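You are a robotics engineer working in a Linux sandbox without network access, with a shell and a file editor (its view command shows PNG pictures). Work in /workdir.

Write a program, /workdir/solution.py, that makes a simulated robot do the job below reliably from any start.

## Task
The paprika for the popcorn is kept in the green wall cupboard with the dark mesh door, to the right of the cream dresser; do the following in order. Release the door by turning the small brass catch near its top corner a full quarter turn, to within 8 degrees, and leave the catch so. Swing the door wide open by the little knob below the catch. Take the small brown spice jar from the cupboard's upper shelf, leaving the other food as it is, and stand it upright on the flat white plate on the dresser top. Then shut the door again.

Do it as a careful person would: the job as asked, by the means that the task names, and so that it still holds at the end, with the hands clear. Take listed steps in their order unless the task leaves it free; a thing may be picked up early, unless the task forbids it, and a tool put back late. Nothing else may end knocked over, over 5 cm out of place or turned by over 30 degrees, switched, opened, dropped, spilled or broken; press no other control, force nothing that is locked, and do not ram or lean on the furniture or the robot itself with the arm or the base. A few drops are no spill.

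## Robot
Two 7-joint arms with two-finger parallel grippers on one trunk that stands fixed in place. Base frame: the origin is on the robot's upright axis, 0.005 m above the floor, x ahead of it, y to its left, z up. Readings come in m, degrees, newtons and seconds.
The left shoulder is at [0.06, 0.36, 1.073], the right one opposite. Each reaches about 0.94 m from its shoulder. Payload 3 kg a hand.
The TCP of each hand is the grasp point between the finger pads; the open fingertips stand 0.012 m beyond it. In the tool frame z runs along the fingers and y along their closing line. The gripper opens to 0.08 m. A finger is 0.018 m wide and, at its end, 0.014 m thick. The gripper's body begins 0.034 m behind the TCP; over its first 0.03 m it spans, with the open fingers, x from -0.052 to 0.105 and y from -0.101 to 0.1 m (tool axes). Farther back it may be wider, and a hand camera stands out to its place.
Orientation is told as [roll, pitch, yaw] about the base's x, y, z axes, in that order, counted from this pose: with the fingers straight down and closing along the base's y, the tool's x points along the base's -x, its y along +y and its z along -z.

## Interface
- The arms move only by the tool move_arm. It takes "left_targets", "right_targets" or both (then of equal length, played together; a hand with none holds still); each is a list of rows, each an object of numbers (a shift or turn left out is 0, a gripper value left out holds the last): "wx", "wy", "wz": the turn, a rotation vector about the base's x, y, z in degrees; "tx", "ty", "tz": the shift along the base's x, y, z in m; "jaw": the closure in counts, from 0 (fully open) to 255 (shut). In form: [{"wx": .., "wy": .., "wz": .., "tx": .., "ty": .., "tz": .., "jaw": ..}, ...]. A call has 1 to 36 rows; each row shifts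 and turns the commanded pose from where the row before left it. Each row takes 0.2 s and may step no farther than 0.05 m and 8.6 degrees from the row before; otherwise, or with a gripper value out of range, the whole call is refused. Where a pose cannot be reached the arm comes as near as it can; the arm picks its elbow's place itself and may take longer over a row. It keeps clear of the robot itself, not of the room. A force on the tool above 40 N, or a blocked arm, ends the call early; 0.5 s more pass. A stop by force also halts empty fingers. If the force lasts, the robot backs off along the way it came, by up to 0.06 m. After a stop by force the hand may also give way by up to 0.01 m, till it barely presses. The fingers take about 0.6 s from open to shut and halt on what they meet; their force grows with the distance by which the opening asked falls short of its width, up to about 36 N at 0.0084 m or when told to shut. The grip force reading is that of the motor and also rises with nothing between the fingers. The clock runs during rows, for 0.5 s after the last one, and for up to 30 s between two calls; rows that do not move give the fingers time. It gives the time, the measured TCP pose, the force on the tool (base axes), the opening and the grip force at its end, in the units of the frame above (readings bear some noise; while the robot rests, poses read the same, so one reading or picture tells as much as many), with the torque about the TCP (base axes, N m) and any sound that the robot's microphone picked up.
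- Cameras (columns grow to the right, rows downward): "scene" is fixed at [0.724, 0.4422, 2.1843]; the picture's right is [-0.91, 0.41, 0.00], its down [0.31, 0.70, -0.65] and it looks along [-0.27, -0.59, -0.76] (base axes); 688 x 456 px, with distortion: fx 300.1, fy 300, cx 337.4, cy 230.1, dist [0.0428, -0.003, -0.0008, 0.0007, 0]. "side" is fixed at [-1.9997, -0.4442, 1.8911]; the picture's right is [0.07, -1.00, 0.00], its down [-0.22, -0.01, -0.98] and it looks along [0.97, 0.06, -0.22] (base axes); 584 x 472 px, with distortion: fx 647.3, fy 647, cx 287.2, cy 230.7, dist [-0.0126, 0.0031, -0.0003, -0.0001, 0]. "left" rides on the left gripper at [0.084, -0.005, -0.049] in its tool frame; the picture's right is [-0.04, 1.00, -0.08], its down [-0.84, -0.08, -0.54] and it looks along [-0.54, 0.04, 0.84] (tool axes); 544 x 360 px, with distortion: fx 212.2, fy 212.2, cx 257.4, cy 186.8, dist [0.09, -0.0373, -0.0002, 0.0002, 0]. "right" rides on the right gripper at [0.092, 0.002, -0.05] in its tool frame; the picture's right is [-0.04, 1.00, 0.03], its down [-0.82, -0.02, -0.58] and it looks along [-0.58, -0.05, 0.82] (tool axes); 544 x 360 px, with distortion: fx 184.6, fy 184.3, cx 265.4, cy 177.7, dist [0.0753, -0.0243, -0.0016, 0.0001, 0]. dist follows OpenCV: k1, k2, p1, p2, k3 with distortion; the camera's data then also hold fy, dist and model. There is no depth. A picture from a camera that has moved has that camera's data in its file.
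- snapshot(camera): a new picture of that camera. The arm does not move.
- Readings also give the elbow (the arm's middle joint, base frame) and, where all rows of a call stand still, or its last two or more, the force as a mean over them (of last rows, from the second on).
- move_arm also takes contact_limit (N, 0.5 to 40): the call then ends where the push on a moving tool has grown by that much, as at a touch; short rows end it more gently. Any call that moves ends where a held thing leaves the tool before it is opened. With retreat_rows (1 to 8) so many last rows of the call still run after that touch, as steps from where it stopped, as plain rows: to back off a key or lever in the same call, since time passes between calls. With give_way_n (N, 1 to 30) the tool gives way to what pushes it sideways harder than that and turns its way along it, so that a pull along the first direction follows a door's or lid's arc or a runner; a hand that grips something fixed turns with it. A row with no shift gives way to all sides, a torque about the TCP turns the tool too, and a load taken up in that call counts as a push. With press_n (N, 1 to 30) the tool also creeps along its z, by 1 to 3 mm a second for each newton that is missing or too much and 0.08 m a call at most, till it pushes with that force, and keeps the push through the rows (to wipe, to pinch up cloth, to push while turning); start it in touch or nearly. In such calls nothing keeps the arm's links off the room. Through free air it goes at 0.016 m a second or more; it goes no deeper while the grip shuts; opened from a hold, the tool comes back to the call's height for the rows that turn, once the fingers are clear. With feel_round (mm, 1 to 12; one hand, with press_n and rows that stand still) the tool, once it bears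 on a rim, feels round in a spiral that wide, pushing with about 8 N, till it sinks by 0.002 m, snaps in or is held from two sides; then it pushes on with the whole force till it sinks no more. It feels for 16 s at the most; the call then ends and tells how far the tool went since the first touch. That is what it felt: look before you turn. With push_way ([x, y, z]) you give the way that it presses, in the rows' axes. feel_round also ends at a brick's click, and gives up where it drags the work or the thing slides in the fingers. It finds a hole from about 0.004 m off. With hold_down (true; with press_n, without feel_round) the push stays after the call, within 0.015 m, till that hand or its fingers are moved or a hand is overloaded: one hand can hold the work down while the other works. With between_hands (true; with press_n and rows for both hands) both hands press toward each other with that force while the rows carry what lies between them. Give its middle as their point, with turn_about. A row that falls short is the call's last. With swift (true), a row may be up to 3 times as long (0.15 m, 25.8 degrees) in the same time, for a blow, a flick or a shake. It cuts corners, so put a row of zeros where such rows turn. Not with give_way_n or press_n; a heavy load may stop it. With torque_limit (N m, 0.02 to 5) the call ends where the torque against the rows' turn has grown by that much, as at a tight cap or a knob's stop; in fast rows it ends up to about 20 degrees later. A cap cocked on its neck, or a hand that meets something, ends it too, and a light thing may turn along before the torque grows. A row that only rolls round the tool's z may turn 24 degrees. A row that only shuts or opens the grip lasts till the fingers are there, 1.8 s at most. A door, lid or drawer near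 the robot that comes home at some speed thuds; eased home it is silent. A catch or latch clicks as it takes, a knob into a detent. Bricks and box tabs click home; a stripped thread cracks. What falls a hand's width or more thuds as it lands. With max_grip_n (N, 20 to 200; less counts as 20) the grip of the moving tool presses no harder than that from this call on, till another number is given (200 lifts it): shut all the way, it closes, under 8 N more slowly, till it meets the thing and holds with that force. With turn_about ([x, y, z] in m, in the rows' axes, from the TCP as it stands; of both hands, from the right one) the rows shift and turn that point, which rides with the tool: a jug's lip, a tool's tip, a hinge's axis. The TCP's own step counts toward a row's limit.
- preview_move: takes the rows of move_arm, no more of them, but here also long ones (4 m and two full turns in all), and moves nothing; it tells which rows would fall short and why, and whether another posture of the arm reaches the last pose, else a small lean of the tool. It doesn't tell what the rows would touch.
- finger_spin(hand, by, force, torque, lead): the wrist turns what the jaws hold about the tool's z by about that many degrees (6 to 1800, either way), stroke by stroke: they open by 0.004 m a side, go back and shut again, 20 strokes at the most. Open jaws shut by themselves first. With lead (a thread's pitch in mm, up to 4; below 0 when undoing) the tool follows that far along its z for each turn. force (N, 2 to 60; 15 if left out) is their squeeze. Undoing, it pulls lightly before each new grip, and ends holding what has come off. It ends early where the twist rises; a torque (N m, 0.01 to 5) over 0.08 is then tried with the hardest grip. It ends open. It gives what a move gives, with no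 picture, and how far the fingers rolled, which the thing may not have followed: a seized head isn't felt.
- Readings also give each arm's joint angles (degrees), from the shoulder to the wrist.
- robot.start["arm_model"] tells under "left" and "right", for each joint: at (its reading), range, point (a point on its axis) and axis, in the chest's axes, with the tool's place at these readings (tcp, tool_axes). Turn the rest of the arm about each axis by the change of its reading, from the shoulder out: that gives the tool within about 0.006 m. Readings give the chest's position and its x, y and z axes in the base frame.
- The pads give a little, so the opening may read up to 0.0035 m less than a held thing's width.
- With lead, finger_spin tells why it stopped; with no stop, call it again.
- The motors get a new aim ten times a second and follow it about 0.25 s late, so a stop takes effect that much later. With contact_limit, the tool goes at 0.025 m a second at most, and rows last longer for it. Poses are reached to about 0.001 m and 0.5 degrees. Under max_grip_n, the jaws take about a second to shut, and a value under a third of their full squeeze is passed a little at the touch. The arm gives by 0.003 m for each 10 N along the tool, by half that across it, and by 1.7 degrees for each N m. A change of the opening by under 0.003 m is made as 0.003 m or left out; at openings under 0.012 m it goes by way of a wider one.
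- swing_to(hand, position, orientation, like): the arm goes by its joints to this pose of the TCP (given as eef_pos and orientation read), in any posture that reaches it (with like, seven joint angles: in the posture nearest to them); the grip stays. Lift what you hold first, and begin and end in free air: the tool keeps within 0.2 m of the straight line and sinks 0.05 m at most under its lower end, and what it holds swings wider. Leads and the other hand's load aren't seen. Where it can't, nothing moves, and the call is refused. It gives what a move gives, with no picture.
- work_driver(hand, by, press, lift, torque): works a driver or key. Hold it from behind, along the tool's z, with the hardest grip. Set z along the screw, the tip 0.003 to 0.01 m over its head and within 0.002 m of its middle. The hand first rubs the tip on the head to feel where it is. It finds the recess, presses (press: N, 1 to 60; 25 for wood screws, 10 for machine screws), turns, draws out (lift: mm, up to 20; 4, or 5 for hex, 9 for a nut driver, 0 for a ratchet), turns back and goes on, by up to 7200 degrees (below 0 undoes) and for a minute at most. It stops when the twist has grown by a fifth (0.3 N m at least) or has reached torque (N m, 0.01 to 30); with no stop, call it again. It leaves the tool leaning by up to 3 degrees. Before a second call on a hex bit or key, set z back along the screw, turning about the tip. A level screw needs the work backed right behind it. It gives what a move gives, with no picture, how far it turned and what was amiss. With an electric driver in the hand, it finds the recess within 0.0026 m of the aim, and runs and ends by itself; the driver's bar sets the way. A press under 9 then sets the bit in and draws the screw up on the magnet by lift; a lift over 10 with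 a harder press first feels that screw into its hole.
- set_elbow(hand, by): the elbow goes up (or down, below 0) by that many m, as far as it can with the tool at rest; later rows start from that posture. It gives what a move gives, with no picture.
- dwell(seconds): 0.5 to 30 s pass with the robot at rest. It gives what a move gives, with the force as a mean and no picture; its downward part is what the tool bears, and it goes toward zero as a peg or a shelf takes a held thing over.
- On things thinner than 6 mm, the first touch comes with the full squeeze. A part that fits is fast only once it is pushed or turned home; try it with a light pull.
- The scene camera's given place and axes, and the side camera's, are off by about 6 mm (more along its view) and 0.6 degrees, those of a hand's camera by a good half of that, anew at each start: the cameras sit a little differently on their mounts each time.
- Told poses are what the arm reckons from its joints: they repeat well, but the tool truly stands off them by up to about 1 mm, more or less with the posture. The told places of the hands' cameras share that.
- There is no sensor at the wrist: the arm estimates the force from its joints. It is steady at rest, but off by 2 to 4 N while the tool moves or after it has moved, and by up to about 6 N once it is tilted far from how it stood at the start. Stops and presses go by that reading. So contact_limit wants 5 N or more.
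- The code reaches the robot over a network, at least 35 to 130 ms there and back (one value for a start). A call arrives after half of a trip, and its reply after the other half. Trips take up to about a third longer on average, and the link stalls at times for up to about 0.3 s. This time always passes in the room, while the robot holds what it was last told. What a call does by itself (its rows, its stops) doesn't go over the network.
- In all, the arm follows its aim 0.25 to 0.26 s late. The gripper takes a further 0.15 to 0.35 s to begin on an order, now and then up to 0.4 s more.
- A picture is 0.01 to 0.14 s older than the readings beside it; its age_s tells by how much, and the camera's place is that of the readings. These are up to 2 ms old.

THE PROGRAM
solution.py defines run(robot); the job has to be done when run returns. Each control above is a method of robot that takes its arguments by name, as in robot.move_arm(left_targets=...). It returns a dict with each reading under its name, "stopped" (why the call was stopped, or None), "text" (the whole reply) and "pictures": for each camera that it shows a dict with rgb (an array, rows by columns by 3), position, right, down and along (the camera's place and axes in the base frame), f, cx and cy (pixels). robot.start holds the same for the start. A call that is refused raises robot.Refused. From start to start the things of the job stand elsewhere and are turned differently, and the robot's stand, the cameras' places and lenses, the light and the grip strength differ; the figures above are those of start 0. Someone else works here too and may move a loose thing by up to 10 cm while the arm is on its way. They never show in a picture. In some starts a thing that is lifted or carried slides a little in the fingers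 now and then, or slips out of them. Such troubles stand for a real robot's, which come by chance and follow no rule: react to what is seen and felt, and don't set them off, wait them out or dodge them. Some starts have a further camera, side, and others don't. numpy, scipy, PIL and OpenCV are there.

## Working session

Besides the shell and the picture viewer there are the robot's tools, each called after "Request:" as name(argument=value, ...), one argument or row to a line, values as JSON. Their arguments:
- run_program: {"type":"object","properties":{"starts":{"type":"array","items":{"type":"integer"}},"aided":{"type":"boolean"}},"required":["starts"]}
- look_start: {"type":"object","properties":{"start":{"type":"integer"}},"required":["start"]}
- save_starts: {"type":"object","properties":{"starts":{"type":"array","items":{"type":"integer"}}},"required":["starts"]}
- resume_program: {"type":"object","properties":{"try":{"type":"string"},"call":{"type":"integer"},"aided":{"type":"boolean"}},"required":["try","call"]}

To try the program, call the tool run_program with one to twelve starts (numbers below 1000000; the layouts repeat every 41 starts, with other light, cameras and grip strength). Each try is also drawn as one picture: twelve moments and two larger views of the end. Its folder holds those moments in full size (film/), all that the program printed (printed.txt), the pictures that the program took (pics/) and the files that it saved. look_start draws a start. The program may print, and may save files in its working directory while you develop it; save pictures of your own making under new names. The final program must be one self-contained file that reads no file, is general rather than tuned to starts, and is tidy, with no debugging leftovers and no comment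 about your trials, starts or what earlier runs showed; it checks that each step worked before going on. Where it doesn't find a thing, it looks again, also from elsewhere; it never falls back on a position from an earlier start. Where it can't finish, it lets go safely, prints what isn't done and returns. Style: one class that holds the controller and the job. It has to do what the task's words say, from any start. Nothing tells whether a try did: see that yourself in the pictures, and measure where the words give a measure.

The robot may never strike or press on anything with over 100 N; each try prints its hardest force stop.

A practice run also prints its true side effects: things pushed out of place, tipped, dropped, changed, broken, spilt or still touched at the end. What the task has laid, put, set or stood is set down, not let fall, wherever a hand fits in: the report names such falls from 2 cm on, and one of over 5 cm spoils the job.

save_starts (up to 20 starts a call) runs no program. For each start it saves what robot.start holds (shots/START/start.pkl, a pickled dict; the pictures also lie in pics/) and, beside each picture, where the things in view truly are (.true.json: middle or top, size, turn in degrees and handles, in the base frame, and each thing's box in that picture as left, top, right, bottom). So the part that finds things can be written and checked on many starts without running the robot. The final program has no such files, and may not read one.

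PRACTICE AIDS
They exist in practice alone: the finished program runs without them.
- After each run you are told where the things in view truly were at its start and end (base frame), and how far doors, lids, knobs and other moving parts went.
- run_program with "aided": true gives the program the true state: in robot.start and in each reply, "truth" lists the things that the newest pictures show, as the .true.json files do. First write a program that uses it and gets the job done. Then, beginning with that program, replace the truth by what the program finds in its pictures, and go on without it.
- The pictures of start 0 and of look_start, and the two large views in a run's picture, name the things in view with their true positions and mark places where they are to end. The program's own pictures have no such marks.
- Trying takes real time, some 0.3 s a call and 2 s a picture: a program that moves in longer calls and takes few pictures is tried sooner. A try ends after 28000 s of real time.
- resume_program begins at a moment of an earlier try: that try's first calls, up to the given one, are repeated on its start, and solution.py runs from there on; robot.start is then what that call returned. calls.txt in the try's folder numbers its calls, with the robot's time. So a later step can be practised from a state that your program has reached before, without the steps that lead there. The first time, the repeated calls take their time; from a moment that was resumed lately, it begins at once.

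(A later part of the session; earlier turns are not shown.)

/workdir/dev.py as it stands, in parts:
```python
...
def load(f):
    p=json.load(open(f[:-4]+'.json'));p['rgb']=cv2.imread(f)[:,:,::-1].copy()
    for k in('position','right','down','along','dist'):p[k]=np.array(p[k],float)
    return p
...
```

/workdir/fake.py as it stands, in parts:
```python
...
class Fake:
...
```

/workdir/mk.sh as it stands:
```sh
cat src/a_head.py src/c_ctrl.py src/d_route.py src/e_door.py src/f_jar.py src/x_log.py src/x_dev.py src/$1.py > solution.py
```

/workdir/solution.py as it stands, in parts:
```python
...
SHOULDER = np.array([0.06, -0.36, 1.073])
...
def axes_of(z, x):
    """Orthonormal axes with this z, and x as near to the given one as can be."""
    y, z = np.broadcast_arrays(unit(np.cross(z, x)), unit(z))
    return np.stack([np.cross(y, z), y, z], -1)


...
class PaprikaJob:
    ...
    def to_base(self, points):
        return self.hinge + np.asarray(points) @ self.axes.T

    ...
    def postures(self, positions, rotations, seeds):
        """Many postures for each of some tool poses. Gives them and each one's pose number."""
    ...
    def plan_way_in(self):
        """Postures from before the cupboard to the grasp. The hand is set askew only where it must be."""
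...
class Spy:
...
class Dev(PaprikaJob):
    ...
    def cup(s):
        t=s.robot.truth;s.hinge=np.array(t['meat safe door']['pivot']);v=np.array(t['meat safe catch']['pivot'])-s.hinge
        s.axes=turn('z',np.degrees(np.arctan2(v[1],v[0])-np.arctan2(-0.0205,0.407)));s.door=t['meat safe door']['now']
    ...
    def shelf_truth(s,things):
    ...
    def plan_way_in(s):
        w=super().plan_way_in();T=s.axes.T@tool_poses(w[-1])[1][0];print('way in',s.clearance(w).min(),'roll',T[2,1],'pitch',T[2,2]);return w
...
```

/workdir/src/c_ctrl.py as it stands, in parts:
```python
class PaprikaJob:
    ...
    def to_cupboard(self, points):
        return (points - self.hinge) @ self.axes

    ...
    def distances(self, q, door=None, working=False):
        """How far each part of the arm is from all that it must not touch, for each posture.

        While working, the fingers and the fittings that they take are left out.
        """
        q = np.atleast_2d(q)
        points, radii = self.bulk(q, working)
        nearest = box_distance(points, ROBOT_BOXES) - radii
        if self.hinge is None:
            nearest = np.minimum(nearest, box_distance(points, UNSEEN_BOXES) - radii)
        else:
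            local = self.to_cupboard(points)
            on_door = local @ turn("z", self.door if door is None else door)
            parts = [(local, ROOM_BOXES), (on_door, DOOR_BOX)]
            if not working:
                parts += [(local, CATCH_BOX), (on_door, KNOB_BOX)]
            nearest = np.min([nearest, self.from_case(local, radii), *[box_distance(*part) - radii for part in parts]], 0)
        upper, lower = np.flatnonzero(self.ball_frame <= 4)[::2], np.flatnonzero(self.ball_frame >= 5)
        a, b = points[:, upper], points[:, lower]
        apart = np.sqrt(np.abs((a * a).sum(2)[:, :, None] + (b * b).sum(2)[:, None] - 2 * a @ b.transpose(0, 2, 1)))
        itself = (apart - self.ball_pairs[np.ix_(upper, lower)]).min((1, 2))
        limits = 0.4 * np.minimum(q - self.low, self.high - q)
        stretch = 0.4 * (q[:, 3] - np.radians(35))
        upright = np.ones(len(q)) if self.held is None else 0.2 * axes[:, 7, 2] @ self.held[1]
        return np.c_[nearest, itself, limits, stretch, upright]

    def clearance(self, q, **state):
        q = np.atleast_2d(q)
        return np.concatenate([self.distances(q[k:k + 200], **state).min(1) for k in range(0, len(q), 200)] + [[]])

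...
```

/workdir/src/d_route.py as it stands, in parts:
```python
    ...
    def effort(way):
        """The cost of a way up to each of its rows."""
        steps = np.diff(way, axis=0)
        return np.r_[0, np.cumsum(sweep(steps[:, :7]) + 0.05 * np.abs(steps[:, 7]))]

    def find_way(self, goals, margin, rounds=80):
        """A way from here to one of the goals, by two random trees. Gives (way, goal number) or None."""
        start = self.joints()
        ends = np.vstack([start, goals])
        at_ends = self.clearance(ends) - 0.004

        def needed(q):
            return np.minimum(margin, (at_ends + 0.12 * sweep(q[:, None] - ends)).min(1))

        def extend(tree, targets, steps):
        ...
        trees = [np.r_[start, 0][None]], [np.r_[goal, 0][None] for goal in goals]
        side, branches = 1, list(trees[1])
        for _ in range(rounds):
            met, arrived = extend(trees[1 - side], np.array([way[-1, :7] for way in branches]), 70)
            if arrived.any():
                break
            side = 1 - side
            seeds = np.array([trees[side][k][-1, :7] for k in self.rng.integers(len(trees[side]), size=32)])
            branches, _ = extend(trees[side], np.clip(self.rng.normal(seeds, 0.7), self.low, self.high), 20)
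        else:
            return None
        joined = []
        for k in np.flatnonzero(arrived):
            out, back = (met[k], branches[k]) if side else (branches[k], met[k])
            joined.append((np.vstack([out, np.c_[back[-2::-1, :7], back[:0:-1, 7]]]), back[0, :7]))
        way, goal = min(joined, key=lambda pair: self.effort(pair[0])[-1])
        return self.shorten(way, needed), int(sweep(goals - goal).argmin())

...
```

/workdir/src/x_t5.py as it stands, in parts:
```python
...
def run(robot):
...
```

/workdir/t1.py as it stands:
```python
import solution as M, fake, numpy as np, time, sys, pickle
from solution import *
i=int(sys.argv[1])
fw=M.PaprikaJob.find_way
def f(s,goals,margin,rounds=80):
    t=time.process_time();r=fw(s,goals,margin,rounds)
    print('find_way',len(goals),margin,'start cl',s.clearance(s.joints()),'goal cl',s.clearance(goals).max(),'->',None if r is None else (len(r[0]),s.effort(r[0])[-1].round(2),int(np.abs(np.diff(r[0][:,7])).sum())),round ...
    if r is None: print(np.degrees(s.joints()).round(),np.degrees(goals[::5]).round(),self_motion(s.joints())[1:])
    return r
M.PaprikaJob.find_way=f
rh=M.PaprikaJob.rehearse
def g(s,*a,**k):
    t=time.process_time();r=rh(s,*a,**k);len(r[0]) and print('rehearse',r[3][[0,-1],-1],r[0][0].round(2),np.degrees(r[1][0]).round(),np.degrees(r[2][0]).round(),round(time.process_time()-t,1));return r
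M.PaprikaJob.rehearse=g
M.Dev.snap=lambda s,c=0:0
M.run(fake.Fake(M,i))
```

```bash
cd /workdir && python3 - <<'E'
s=open('/workdir/t1.py').read()
s=s.replace("M.run(fake.Fake(M,i))","""import json,glob
F=fake.Fake(M,i);F.start['truth']=sum([json.load(open(f))['things'] for f in glob.glob(f'shots/{i}/pics/*.true.json')],[])
for t in F.start['truth']:
    if 'catch' in t['name']: t['now']=90
M.run(F);print('Total',F.t)""")
open('/workdir/t1.py','w').write(s)
E
export OMP_NUM_THREADS=1 OPENBLAS_NUM_THREADS=1; for i in 0 6 10; do timeout 150 python3 t1.py $i 2>&1 | cut -c1-130 | grep -E "^(find|door|way|Run|Trace|[A-Z]|  File)" | tail -n +4; done
```

```text
find_way 30 0.05 start cl [0.04] goal cl 0.06678424685148993 -> (88, np.float64(2.64), 2) 0.7
way in 0.02692244664501524 roll -0.010337838517752301 pitch -0.3306207108611723
find_way 1 0.05 start cl [0.0688] goal cl 0.04833489334979833 -> (32, np.float64(0.99), 2) 0.3
Traceback (most recent call last):
  File "/workdir/t1.py", line 20, in <module>
  File "/workdir/solution.py", line 852, in run
  File "/workdir/solution.py", line 752, in take_jar
  File "/workdir/solution.py", line 731, in back_out
  File "/workdir/solution.py", line 687, in way_out
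  File "/workdir/solution.py", line 183, in least
  File "/workdir/solution.py", line 182, in <lambda>
  File "/workdir/solution.py", line 177, in slopes
  File "/workdir/solution.py", line 675, in terms
  File "/workdir/solution.py", line 349, in distances
NameError: name 'axes' is not defined. Did you mean: 'self.axes'?
find_way 21 0.05 start cl [0.0325] goal cl 0.06726880025874721 -> (61, np.float64(1.78), 0) 0.4
way in 0.011190266321853971 roll -0.2999983158910585 pitch -0.28939860768868003
find_way 1 0.05 start cl [0.0554] goal cl 0.06260109001892131 -> None 3.0
find_way 1 0.04 start cl [0.0554] goal cl 0.06260109001892131 -> None 3.3
find_way 1 0.04 start cl [0.0554] goal cl 0.06260109001892131 -> None 3.2
find_way 1 0.03 start cl [0.0554] goal cl 0.06260109001892131 -> None 3.5
find_way 1 0.03 start cl [0.0554] goal cl 0.06260109001892131 -> None 3.3
find_way 1 0.03 start cl [0.0554] goal cl 0.06260109001892131 -> None 3.4
find_way 1 0.02 start cl [0.0554] goal cl 0.06260109001892131 -> None 3.6
find_way 1 0.02 start cl [0.0554] goal cl 0.06260109001892131 -> None 4.1
ERR the arm found no free way
find_way 40 0.05 start cl [0.0554] goal cl 0.03495147064698646 -> (90, np.float64(2.73), 2) 1.9
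door 0.008996381795005379 cpu 46.915749027
Total 134.40000000000055
find_way 15 0.05 start cl [0.0407] goal cl 0.06844150471269417 -> (60, np.float64(1.85), 2) 0.5
way in 0.012119586811582272 roll 0.05977297936585434 pitch -0.4058907544634962
find_way 1 0.05 start cl [0.0543] goal cl 0.053501301809113735 -> None 3.1
find_way 1 0.04 start cl [0.0543] goal cl 0.053501301809113735 -> None 3.3
find_way 1 0.04 start cl [0.0543] goal cl 0.053501301809113735 -> None 3.1
find_way 1 0.03 start cl [0.0543] goal cl 0.053501301809113735 -> None 3.5
find_way 1 0.03 start cl [0.0543] goal cl 0.053501301809113735 -> None 3.5
find_way 1 0.03 start cl [0.0543] goal cl 0.053501301809113735 -> None 3.5
find_way 1 0.02 start cl [0.0543] goal cl 0.053501301809113735 -> None 3.4
find_way 1 0.02 start cl [0.0543] goal cl 0.053501301809113735 -> None 3.6
ERR the arm found no free way
find_way 40 0.05 start cl [0.0543] goal cl 0.03469596591008482 -> (58, np.float64(1.79), 2) 0.8
door 0.000904689059652781 cpu 47.040061907
Total 141.20000000000022
```

```bash
cd /workdir && sed -i 's/0.2 \* axes\[:, 7, 2\] @ self.held\[1\]/0.2 * tool_poses(q)[1][:, 2] @ self.held[1]/' src/c_ctrl.py && sh mk.sh x_t5 && cat > st4.py <<'E'
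import solution as M, fake, numpy as np
from solution import *
for i in range(20):
    j=M.Dev(M.Spy(fake.Fake(M,i)));j.cup();j.door=104.5
    q=j.rng.uniform(j.low,j.high,(4000,7));q[:,1]=0;c=j.clearance(q);g=q[c>min(c.max()-.004,.04)]
    print(i,j.to_cupboard(SHOULDER)[:2].round(3),c.max().round(3),len(g),'q1',np.percentile(np.degrees(g[:,0]),[5,50,95]).round(),'q1+q3',np.percentile(np.degrees(g[:,0]+g[:,2]),[5,50,95]).round(),j.clearance(np.radians([[0,0,0,90,0,90,0],[20,0,0,90,0,90,0]])))
print(np.degrees([j.low,j.high]))
E
python3 st4.py
```

```text
0 [-0.131  0.451] 0.023 398 q1 [-75.  39. 118.] q1+q3 [-189.   57.  166.] [-0.0193  0.0096]
1 [-0.261  0.471] 0.088 543 q1 [-144.   19.  147.] q1+q3 [-200.   48.  201.] [0.001  0.0292]
2 [-0.185  0.407] 0.019 428 q1 [-152.   58.  154.] q1+q3 [-199.  137.  206.] [-0.0582 -0.0618]
3 [-0.24   0.473] 0.088 511 q1 [-145.   20.  148.] q1+q3 [-201.   50.  199.] [0.     0.0193]
4 [-0.195  0.49 ] 0.087 532 q1 [-142.   25.  147.] q1+q3 [-201.   48.  195.] [-0.0011  0.0277]
5 [-0.212  0.462] 0.076 438 q1 [-146.   20.  149.] q1+q3 [-202.   58.  202.] [-0.0262 -0.0068]
6 [-0.17   0.419] 0.016 450 q1 [-61.  62. 153.] q1+q3 [-185.   88.  187.] [-0.0609 -0.036 ]
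7 [-0.24   0.406] 0.068 313 q1 [-147.   15.  149.] q1+q3 [-204.   80.  202.] [-0.0599 -0.033 ]
8 [-0.25   0.396] 0.076 302 q1 [-147.   16.  149.] q1+q3 [-205.   78.  198.] [-0.0608 -0.0272]
9 [-0.255  0.431] 0.088 387 q1 [-147.   15.  147.] q1+q3 [-204.   66.  202.] [-0.0403 -0.0056]
10 [-0.187  0.42 ] 0.029 344 q1 [-61.  61. 153.] q1+q3 [-185.   98.  193.] [-0.0586 -0.0423]
11 [-0.228  0.437] 0.072 367 q1 [-147.   23.  147.] q1+q3 [-205.   68.  203.] [-0.0415 -0.0171]
12 [-0.143  0.469] 0.045 210 q1 [-71.  43. 126.] q1+q3 [-191.   64.  177.] [-0.0275  0.008 ]
13 [-0.267  0.463] 0.088 530 q1 [-145.   20.  147.] q1+q3 [-201.   49.  202.] [-0.0054  0.026 ]
14 [-0.16   0.431] 0.02 402 q1 [-59.  65. 153.] q1+q3 [-184.   79.  181.] [-0.0521 -0.0249]
15 [-0.153  0.459] 0.041 211 q1 [-58.  53. 135.] q1+q3 [-190.   70.  178.] [-0.0405 -0.0049]
16 [-0.195  0.457] 0.061 347 q1 [-105.   46.  151.] q1+q3 [-198.   70.  201.] [-0.035  -0.0113]
17 [-0.131  0.481] 0.051 306 q1 [-88.  33. 127.] q1+q3 [-194.   51.  174.] [-0.0051  0.0298]
18 [-0.169  0.477] 0.064 402 q1 [-94.  43. 150.] q1+q3 [-191.   57.  188.] [-0.0182  0.0161]
19 [-0.203  0.46 ] 0.069 422 q1 [-146.   26.  150.] q1+q3 [-204.   58.  198.] [-0.0267 -0.0043]
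[[-164.  -99. -164.    6. -164.  -33. -209.]
 [ 164.   99.  164.  174.  164.  179.  119.]]
```

```bash
cd /workdir && python3 - <<'E'
s=open('/workdir/src/d_route.py').read()
s=s.replace("""            branches, _ = extend(trees[side], np.clip(self.rng.normal(seeds, 0.7), self.low, self.high), 20)
""","""            branches, _ = extend(trees[side], self.scatter(seeds), 30)
""")
s=s.replace("    def find_way(",'''    def scatter(self, seeds):
        return np.clip(self.rng.normal(seeds, 0.7), self.low, self.high)

    def find_way(''')
open('/workdir/src/d_route.py','w').write(s)
E
sh mk.sh x_t5; cat > st5.py <<'E'
import solution as M, fake, numpy as np,json,glob,time,sys
from solution import *
def uni(s,seeds):
    q=s.rng.uniform(s.low,s.high,(150,7));q=q[s.clearance(q)>.02][:20];return np.vstack([q,np.clip(s.rng.normal(seeds[len(q):],.7),s.low,s.high)])
def hub(s,seeds):
    q=np.clip(s.rng.normal(np.tile(seeds,(5,1)),[1.5,.7,1.5,.7,.5,.5,.5]),s.low,s.high);q[::2,1]*=s.rng.uniform(-.3,.2,80);return np.vstack([q[s.clearance(q)>.015],seeds])[:32]
for i in map(int,sys.argv[1:]):
    j=M.Dev(M.Spy(fake.Fake(M,i)));j.cup();j.door=104.5
    j.shelf_truth(sum([json.load(open(f))['things'] for f in glob.glob(f'shots/{i}/pics/*.true.json')],[]))
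    g=j.plan_way_in()[:1];j.reading=dict(j.reading);j.reading['right_joint angles']=[-109,-44,33,122,-69,8,-92]
    q,_=j.postures(j.to_base([[.2,.08,.33]]),(j.axes@axes_of([0,-1,0],[0,0,1]))[None],300);q=q[q[:,1]<0];j.reading['right_joint angles']=np.degrees(q[j.clearance(q).argmax()])
    print(i,j.reading['right_joint angles'].round(),np.degrees(g).round())
    for f in(uni,hub):
        M.Dev.scatter=f
        for k in range(2):
            t=time.time();r=j.find_way(g,.012,150);print('  ',f.__name__,round(time.time()-t,1),r and (j.effort(r[0])[-1].round(1),np.degrees(r[0][np.abs(r[0][:,1]).argmin(),:7]).round()))
E
export OMP_NUM_THREADS=1 OPENBLAS_NUM_THREADS=1; (python3 st5.py 2 6 8 > /tmp/a.txt 2>&1 &  python3 st5.py 10 14 7 > /tmp/b.txt 2>&1; wait); cat /tmp/a.txt /tmp/b.txt | tr -s ' ' | grep -v "way in"
```

```text
2 [-128. -75. 48. 112. 37. 32. -164.] [[ 25. 74. -128. 81. -4. 94. -117.]]
 uni 2.4 (np.float64(7.6), array([ 43., 0., 40., 131., 28., 87., -153.]))
 uni 4.8 (np.float64(9.9), array([ 103., 0., -26., 139., -31., 99., -107.]))
 hub 2.9 (np.float64(7.1), array([ 44., 0., 30., 144., 45., 109., -173.]))
 hub 3.7 (np.float64(6.4), array([ 43., 1., 40., 125., 4., 138., -166.]))
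6 [-136. -71. 48. 115. 32. 27. -162.] [[ 31. 61. -122. 91. -19. 82. -97.]]
 uni 3.5 (np.float64(9.4), array([ 36., -0., 21., 142., -27., 139., 17.]))
 uni 2.3 (np.float64(5.8), array([ 45., 0., 10., 152., 63., 70., -127.]))
 hub 3.6 (np.float64(8.9), array([ 29., -1., 48., 129., 5., 97., -152.]))
 hub 2.7 (np.float64(7.3), array([ 80., 0., 14., 158., 5., 69., -118.]))
8 [-114. -51. 54. 102. -19. 35. -124.] [[ 16. 83. -144. 74. 31. 93. -141.]]
 uni 1.6 (np.float64(6.2), array([ 57., 0., 3., 136., 59., 130., 9.]))
 uni 2.2 (np.float64(5.8), array([ 83., -0., -19., 149., 113., 122., -4.]))
 hub 2.0 (np.float64(5.9), array([ 78., -0., -15., 48., 93., 25., -119.]))
 hub 2.7 (np.float64(6.6), array([ 101., -0., -30., 127., 38., 75., -150.]))
10 [-139. -75. 48. 111. 41. 32. -166.] [[ 20. 88. -143. 101. 67. 69. -171.]]
 uni 3.1 (np.float64(8.1), array([ 61., 0., -2., 132., -54., 106., -89.]))
 uni 3.1 (np.float64(7.1), array([ 20., 0., 36., 130., 114., 22., 21.]))
 hub 2.8 (np.float64(8.0), array([ 19., 0., 39., 146., 113., 109., -136.]))
 hub 1.8 (np.float64(6.5), array([ 20., 1., 38., 67., 86., 118., -163.]))
14 [ -99. -41. 38. 112. -47. 32. -112.] [[ 21. 62. -126. 76. 7. 92. -123.]]
 uni 3.5 (np.float64(10.0), array([ 94., -0., 1., 130., -53., 106., -1.]))
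 uni 1.7 (np.float64(5.4), array([ 19., 0., 49., 136., -37., 85., -201.]))
 hub 2.0 (np.float64(5.6), array([ 25., -1., 39., 150., -1., 7., -83.]))
 hub 2.7 (np.float64(9.0), array([ 15., -0., 44., 130., 3., 116., -173.]))
7 [-120. -61. 53. 104. 4. 31. -139.] [[ 18. 87. -153. 85. 74. 89. -164.]]
 uni 1.9 (np.float64(6.9), array([ 91., -0., -6., 136., 40., 111., -71.]))
 uni 2.6 (np.float64(5.6), array([ 69., 0., -4., 118., 103., 166., -183.]))
 hub 2.5 (np.float64(7.4), array([ 59., -0., 13., 143., 54., 26., -171.]))
 hub 2.3 (np.float64(7.1), array([ 84., -0., -8., 153., 46., 59., -178.]))
```

```bash
cd /workdir && ls && wc -l src/*.py && cat src/a_head.py
```

```text
arm.py
col.py
dev.py
fake.py
kin.py
mk.sh
mont.py
pics
pr.sh
room.py
runs
shots
solution.py
src
st1.py
st2.py
st3.py
st4.py
st5.py
start0
t1.py
t2.py
tab.py
tab2.py
v
xbase.py
  192 src/a_head.py
  208 src/c_ctrl.py
  145 src/d_route.py
   88 src/e_door.py
  149 src/f_jar.py
   25 src/x_dev.py
   22 src/x_log.py
   17 src/x_t1.py
   30 src/x_t2.py
   10 src/x_t3.py
   22 src/x_t4.py
   31 src/x_t5.py
  939 total
"""Fetch the spice jar from the mesh-door wall cupboard and stand it on the plate.

The right arm does the job and its hand camera finds the things. The open door stands
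just in front of the shoulder, so every move is checked on a model of the whole arm.

Cupboard frame: origin at the foot of the door's hinge, x along the shut door, y out
into the room, z up. Lengths are in m, joint angles in rad, other angles in degrees.
"""
import cv2
import numpy as np
from scipy import ndimage, optimize, special
from scipy.spatial.transform import Rotation

# The arm: (offset, length, twist sign) per joint, and how readings map to these angles.
SHOULDER = np.array([0.06, -0.36, 1.073])
LINKS = [(0, 0, 0), (0, 0, -1), (0, .316, 1), (.0825, 0, 1), (-.0825, .384, -1), (0, 0, 1), (.088, 0, 1)]
JOINT_SIGN = np.array([1, 1, 1, -1, 1, -1, 1.0])
JOINT_ZERO = np.radians([0, 0, 0, 0, 0, 180, 180])
JOINT_REACH = np.array([.6, .6, .45, .45, .22, .24, .12])    # m of sweep for each rad
TOOL_LENGTH = 0.207
ELBOW_SLACK = 0.004                                          # set_elbow stops this far short
FINGERS_DOWN = np.diag([-1.0, 1.0, -1.0])

# The arm's bulk as capsules: (frame, one end, other end, radius). Frame 7 is the tool's.
BULK = [
    (0, (0, 0, 0), (0, -.078, 0), .057), (0, (0, -.02, -.07), (0, 0, -.16), .07),
    (1, (0, 0, .01), (0, -.18, 0), .056), (1, (0, 0, .08), (0, -.15, .012), .057),
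    (2, (0, 0, -.11), (0, 0, -.07), .056), (2, (.02, .003, -.055), (.0825, .01, 0), .056),
    (2, (.02, .016, -.075), (.0825, .062, 0), .056),
    (3, (0, 0, .01), (-.0625, .055, .003), .056), (3, (0, 0, .062), (-.0625, .078, .016), .056),
    (3, (-.0825, .07, 0), (-.0825, .11, 0), .056),
    (4, (0, 0, -.245), (0, 0, -.215), .056), (4, (0, .025, -.2), (0, .045, -.18), .048),
    (4, (.012, .07, -.15), (.016, .098, -.03), .029), (4, (-.012, .07, -.15), (-.016, .098, -.03), .029),
    (4, (0, .055, 0), (0, .083, 0), .051),
    (5, (0, 0, -.025), (0, 0, .01), .049), (5, (.03, 0, .01), (.06, 0, .008), .048),
    (5, (.045, .022, 0), (.045, .022, 0), .045), (5, (.088, .044, 0), (.088, -.07, 0), .045),
    (7, (0, -.04, -.125), (0, -.072, -.123), .026),
    (7, (-.009, -.089, -.046), (-.009, .089, -.046), .013), (7, (.009, -.089, -.046), (.009, .089, -.046), .013),
    (7, (0, -.04, -.08), (0, .04, -.08), .028),
    (7, (0, -.062, -.076), (0, -.082, -.08), .024), (7, (0, .062, -.076), (0, .08, -.08), .024),
    (7, (-.041, -.011, -.055), (-.041, .011, -.055), .013), (7, (-.041, -.011, -.071), (-.041, .011, -.071), .013),
    (7, (.04, 0, -.09), (.065, 0, -.078), .01), (7, (.09, -.008, -.065), (.09, .008, -.065), .019),
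]
# One shut finger as balls (x, y, z, radius) in the tool frame.
FINGER = np.array([[-.003, .008, .005, .009], [.003, .008, .005, .009], [0, .009, -.006, .01],
                   [0, .012, -.018, .012], [0, .015, -.03, .014]])

# The robot's own stand, mast, head and left arm, as boxes in the base frame.
ROBOT_BOXES = np.array([
    [[-.26, -.52, .00], [.18, .52, .75]], [[-.22, -.04, .70], [-.14, .04, 1.6]],
    [[-.23, -.14, 1.47], [-.05, .07, 1.62]], [[-.02, .23, .70], [.20, .49, 1.52]],
    [[.20, .23, 1.29], [.63, .49, 1.60]]])

# Until the cupboard is found, the arm keeps out of this space ahead and to the right.
UNSEEN_BOXES = np.array([[[-1, -2, 0], [2, -.66, 3]], [[.72, -2, 0], [2, 2, 3]], [[.35, -2, 0], [2, 2, 1.12]]])

# The cupboard and its fittings, in the cupboard frame.
DOOR_WIDTH, DOOR_HEIGHT, DOOR_THICK, DOOR_RAIL = 0.392, 0.44, 0.018, 0.035
DOOR_WIDE = 104.5
KNOB = np.array([0.372, 0.021, 0.12])
KNOB_BACK = 0.05
CATCH = np.array([0.407, 0.021, 0.30])
SHELF_TOP = 0.228
DOOR_BOX = np.array([[[0, -DOOR_THICK, 0], [DOOR_WIDTH, 0, DOOR_HEIGHT]]])
KNOB_BOX = np.array([[[.36, 0, .108], [.384, .027, .132]]])
CATCH_BOX = np.array([[[.395, -.02, .29], [.418, .032, .346]]])
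CASE_BOXES = np.array([
    [[-.002, -.045, 0], [.024, -.02, .44]], [[-.002, -.32, 0], [.006, -.02, .44]],
    [[.39, -.045, 0], [.418, -.02, .44]], [[.408, -.32, 0], [.418, -.02, .44]],
    [[0, -.32, .423], [.418, -.02, .442]], [[0, -.32, -.002], [.418, -.02, SHELF_TOP]],
    [[-2, -.6, -1.3], [1, -.29, 2]]])
SHELF_CELL = 0.005
SHELF_GRID = np.mgrid[0:83, 0:59].transpose(1, 2, 0) * [SHELF_CELL, -SHELF_CELL]
FOOD_RADIUS = 0.025
PLATE_RADIUS, PLATE_DEPTH = 0.113, 0.013

# Space that the arm keeps out of, in the cupboard frame: wall shelves, the dresser and
# what stands on it, the worktop, the window shutter and the sideboard.
ROOM_BOXES = np.array([
    [[.575, .06, .07], [.9, 2, .30]], [[.565, .06, .43], [.9, 2, .75]], [[.77, -.4, -1.3], [.9, 2, 2]],
    [[.28, .13, -1.3], [.9, 1.05, -.338]], [[.15, 1.04, -1.3], [.9, 2, -.29]],
    [[.38, .19, -.4], [.64, .45, -.125]], [[.32, .45, -.4], [.52, .655, -.26]],
    [[.545, .45, -.4], [.76, .88, -.06]], [[-.55, -.3, .04], [-.04, .03, .9]],
    [[-1.5, -.3, -1.3], [-.02, .2, -.2]], [[-1.5, -.3, -.3], [-.55, .15, .06]]])


def unit(v):
    v = np.asarray(v, float)
    return v / np.linalg.norm(v, axis=-1, keepdims=True)


def turn(axis, degrees):
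    """Rotation matrix about 'x', 'y' or 'z'; a stack of them for an array of angles."""
    vector = np.asarray(degrees, float)[..., None] * np.eye(3)["xyz".index(axis)]
    return Rotation.from_rotvec(vector, degrees=True).as_matrix()


def axes_of(z, x):
    """Orthonormal axes with this z, and x as near to the given one as can be."""
    y, z = np.broadcast_arrays(unit(np.cross(z, x)), unit(z))
    return np.stack([np.cross(y, z), y, z], -1)


def turn_between(start, end):
    return Rotation.from_matrix(end @ np.swapaxes(start, -1, -2)).as_rotvec()


def box_distance(points, boxes):
    """Signed distance from each point to the nearest of some axis-aligned boxes."""
    x, y, z = (np.ascontiguousarray(points[..., k]) for k in range(3))
    nearest = np.full(x.shape, np.inf)
    for middle, half in zip(boxes.mean(1), (boxes[:, 1] - boxes[:, 0]) / 2):
        a, b, c = (np.abs(v - m) - h for v, m, h in zip((x, y, z), middle, half))
        outside = np.sqrt(np.maximum(a, 0) ** 2 + np.maximum(b, 0) ** 2 + np.maximum(c, 0) ** 2)
        nearest = np.minimum(nearest, outside + np.minimum(np.maximum(np.maximum(a, b), c), 0))
    return nearest


def arm_frames(q):
    """Origins (n, 8, 3) and axes (n, 8, 3, 3) of the seven joints and the tool."""
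    q = np.atleast_2d(q) * JOINT_SIGN + JOINT_ZERO
    origins, axes = np.empty((len(q), 8, 3)), np.empty((len(q), 8, 3, 3))
    point, (x, y, z) = SHOULDER, np.eye(3)
    for k, (offset, length, twist) in enumerate(LINKS):
        if twist:
            y, z = twist * z, -twist * y
        point = point + offset * x + length * z
        cos, sin = np.cos(q[:, k:k + 1]), np.sin(q[:, k:k + 1])
        x, y = cos * x + sin * y, cos * y - sin * x
        origins[:, k], axes[:, k, :, 0], axes[:, k, :, 1], axes[:, k, :, 2] = point, x, y, z
    origins[:, 7], axes[:, 7] = point + TOOL_LENGTH * z, axes[:, 6]
    return origins, axes


def tool_poses(q):
    origins, axes = arm_frames(q)
    return origins[:, 7], axes[:, 7]


def jacobian(origins, axes):
    joints = axes[:, :7, :, 2] * JOINT_SIGN[:, None]
    return np.concatenate([np.cross(joints, origins[:, 7:] - origins[:, :7]), joints], 2).transpose(0, 2, 1)


def self_motion(q):
    """For each posture: the joint motion that leaves the tool at rest, how fast it lifts
    the elbow, and how far the arm is from a singularity."""
    origins, axes = arm_frames(q)
    _, gains, directions = np.linalg.svd(jacobian(origins, axes))
    lift = np.cross(axes[:, :3, :, 2], origins[:, 3:4] - origins[:, :3])[..., 2]
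    return directions[:, -1], (lift * directions[:, -1, :3]).sum(1), gains[:, -1]


def sweep(change):
    """About how far the arm's parts move for a change of the joints."""
    return np.linalg.norm(change * JOINT_REACH, axis=-1)


def chain_of_balls(start, end, radius):
    """Rows of (x, y, z, radius) that fill a capsule."""
    count = int(np.ceil(np.linalg.norm(np.subtract(end, start)) / np.sqrt(0.02 * radius))) + 1
    return np.c_[np.linspace(start, end, count), np.full(count, radius)]


def cylinder_distance(points, jar):
    """Signed distance from points to a jar (x, y, radius, height) that stands on the shelf."""
    aside = np.linalg.norm(points[..., :2] - jar[:2], axis=-1) - jar[2]
    above = points[..., 2] - SHELF_TOP - jar[3]
    return np.hypot(np.maximum(aside, 0), np.maximum(above, 0)) + np.minimum(np.maximum(aside, above), 0)


def least(terms, count, bound):
    """Minimise the first column of terms(rows of unknowns) from zero on, keeping the others positive."""
    def slopes(x):
        key = x.tobytes()
        if key not in known:
            values = terms(np.vstack([x, x + 1e-5 * np.eye(count)]))
            known[key] = values[0], (values[1:] - values[0]).T / 1e-5
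        return known[key]

    known = {}
    rule = {"type": "ineq", "fun": lambda x: slopes(x)[0][1:], "jac": lambda x: slopes(x)[1][1:]}
    optimize.minimize(lambda x: 10 * slopes(x)[0][0], np.zeros(count), jac=lambda x: 10 * slopes(x)[1][0],
                      method="SLSQP", bounds=[(-bound, bound)] * count, constraints=rule,
                      options={"maxiter": 60, "ftol": 2e-5})
    best = min(known, key=lambda key: known[key][0][0] - 5 * min(0, known[key][0][1:].min()))
    return np.frombuffer(best), known[best][0][0] if known[best][0][1:].min() > -1e-3 else np.inf


def crowding(distances):
    """A smooth stand-in for minus the least of each row of distances."""
    return 0.003 * special.logsumexp(-distances / 0.003, axis=1)
```

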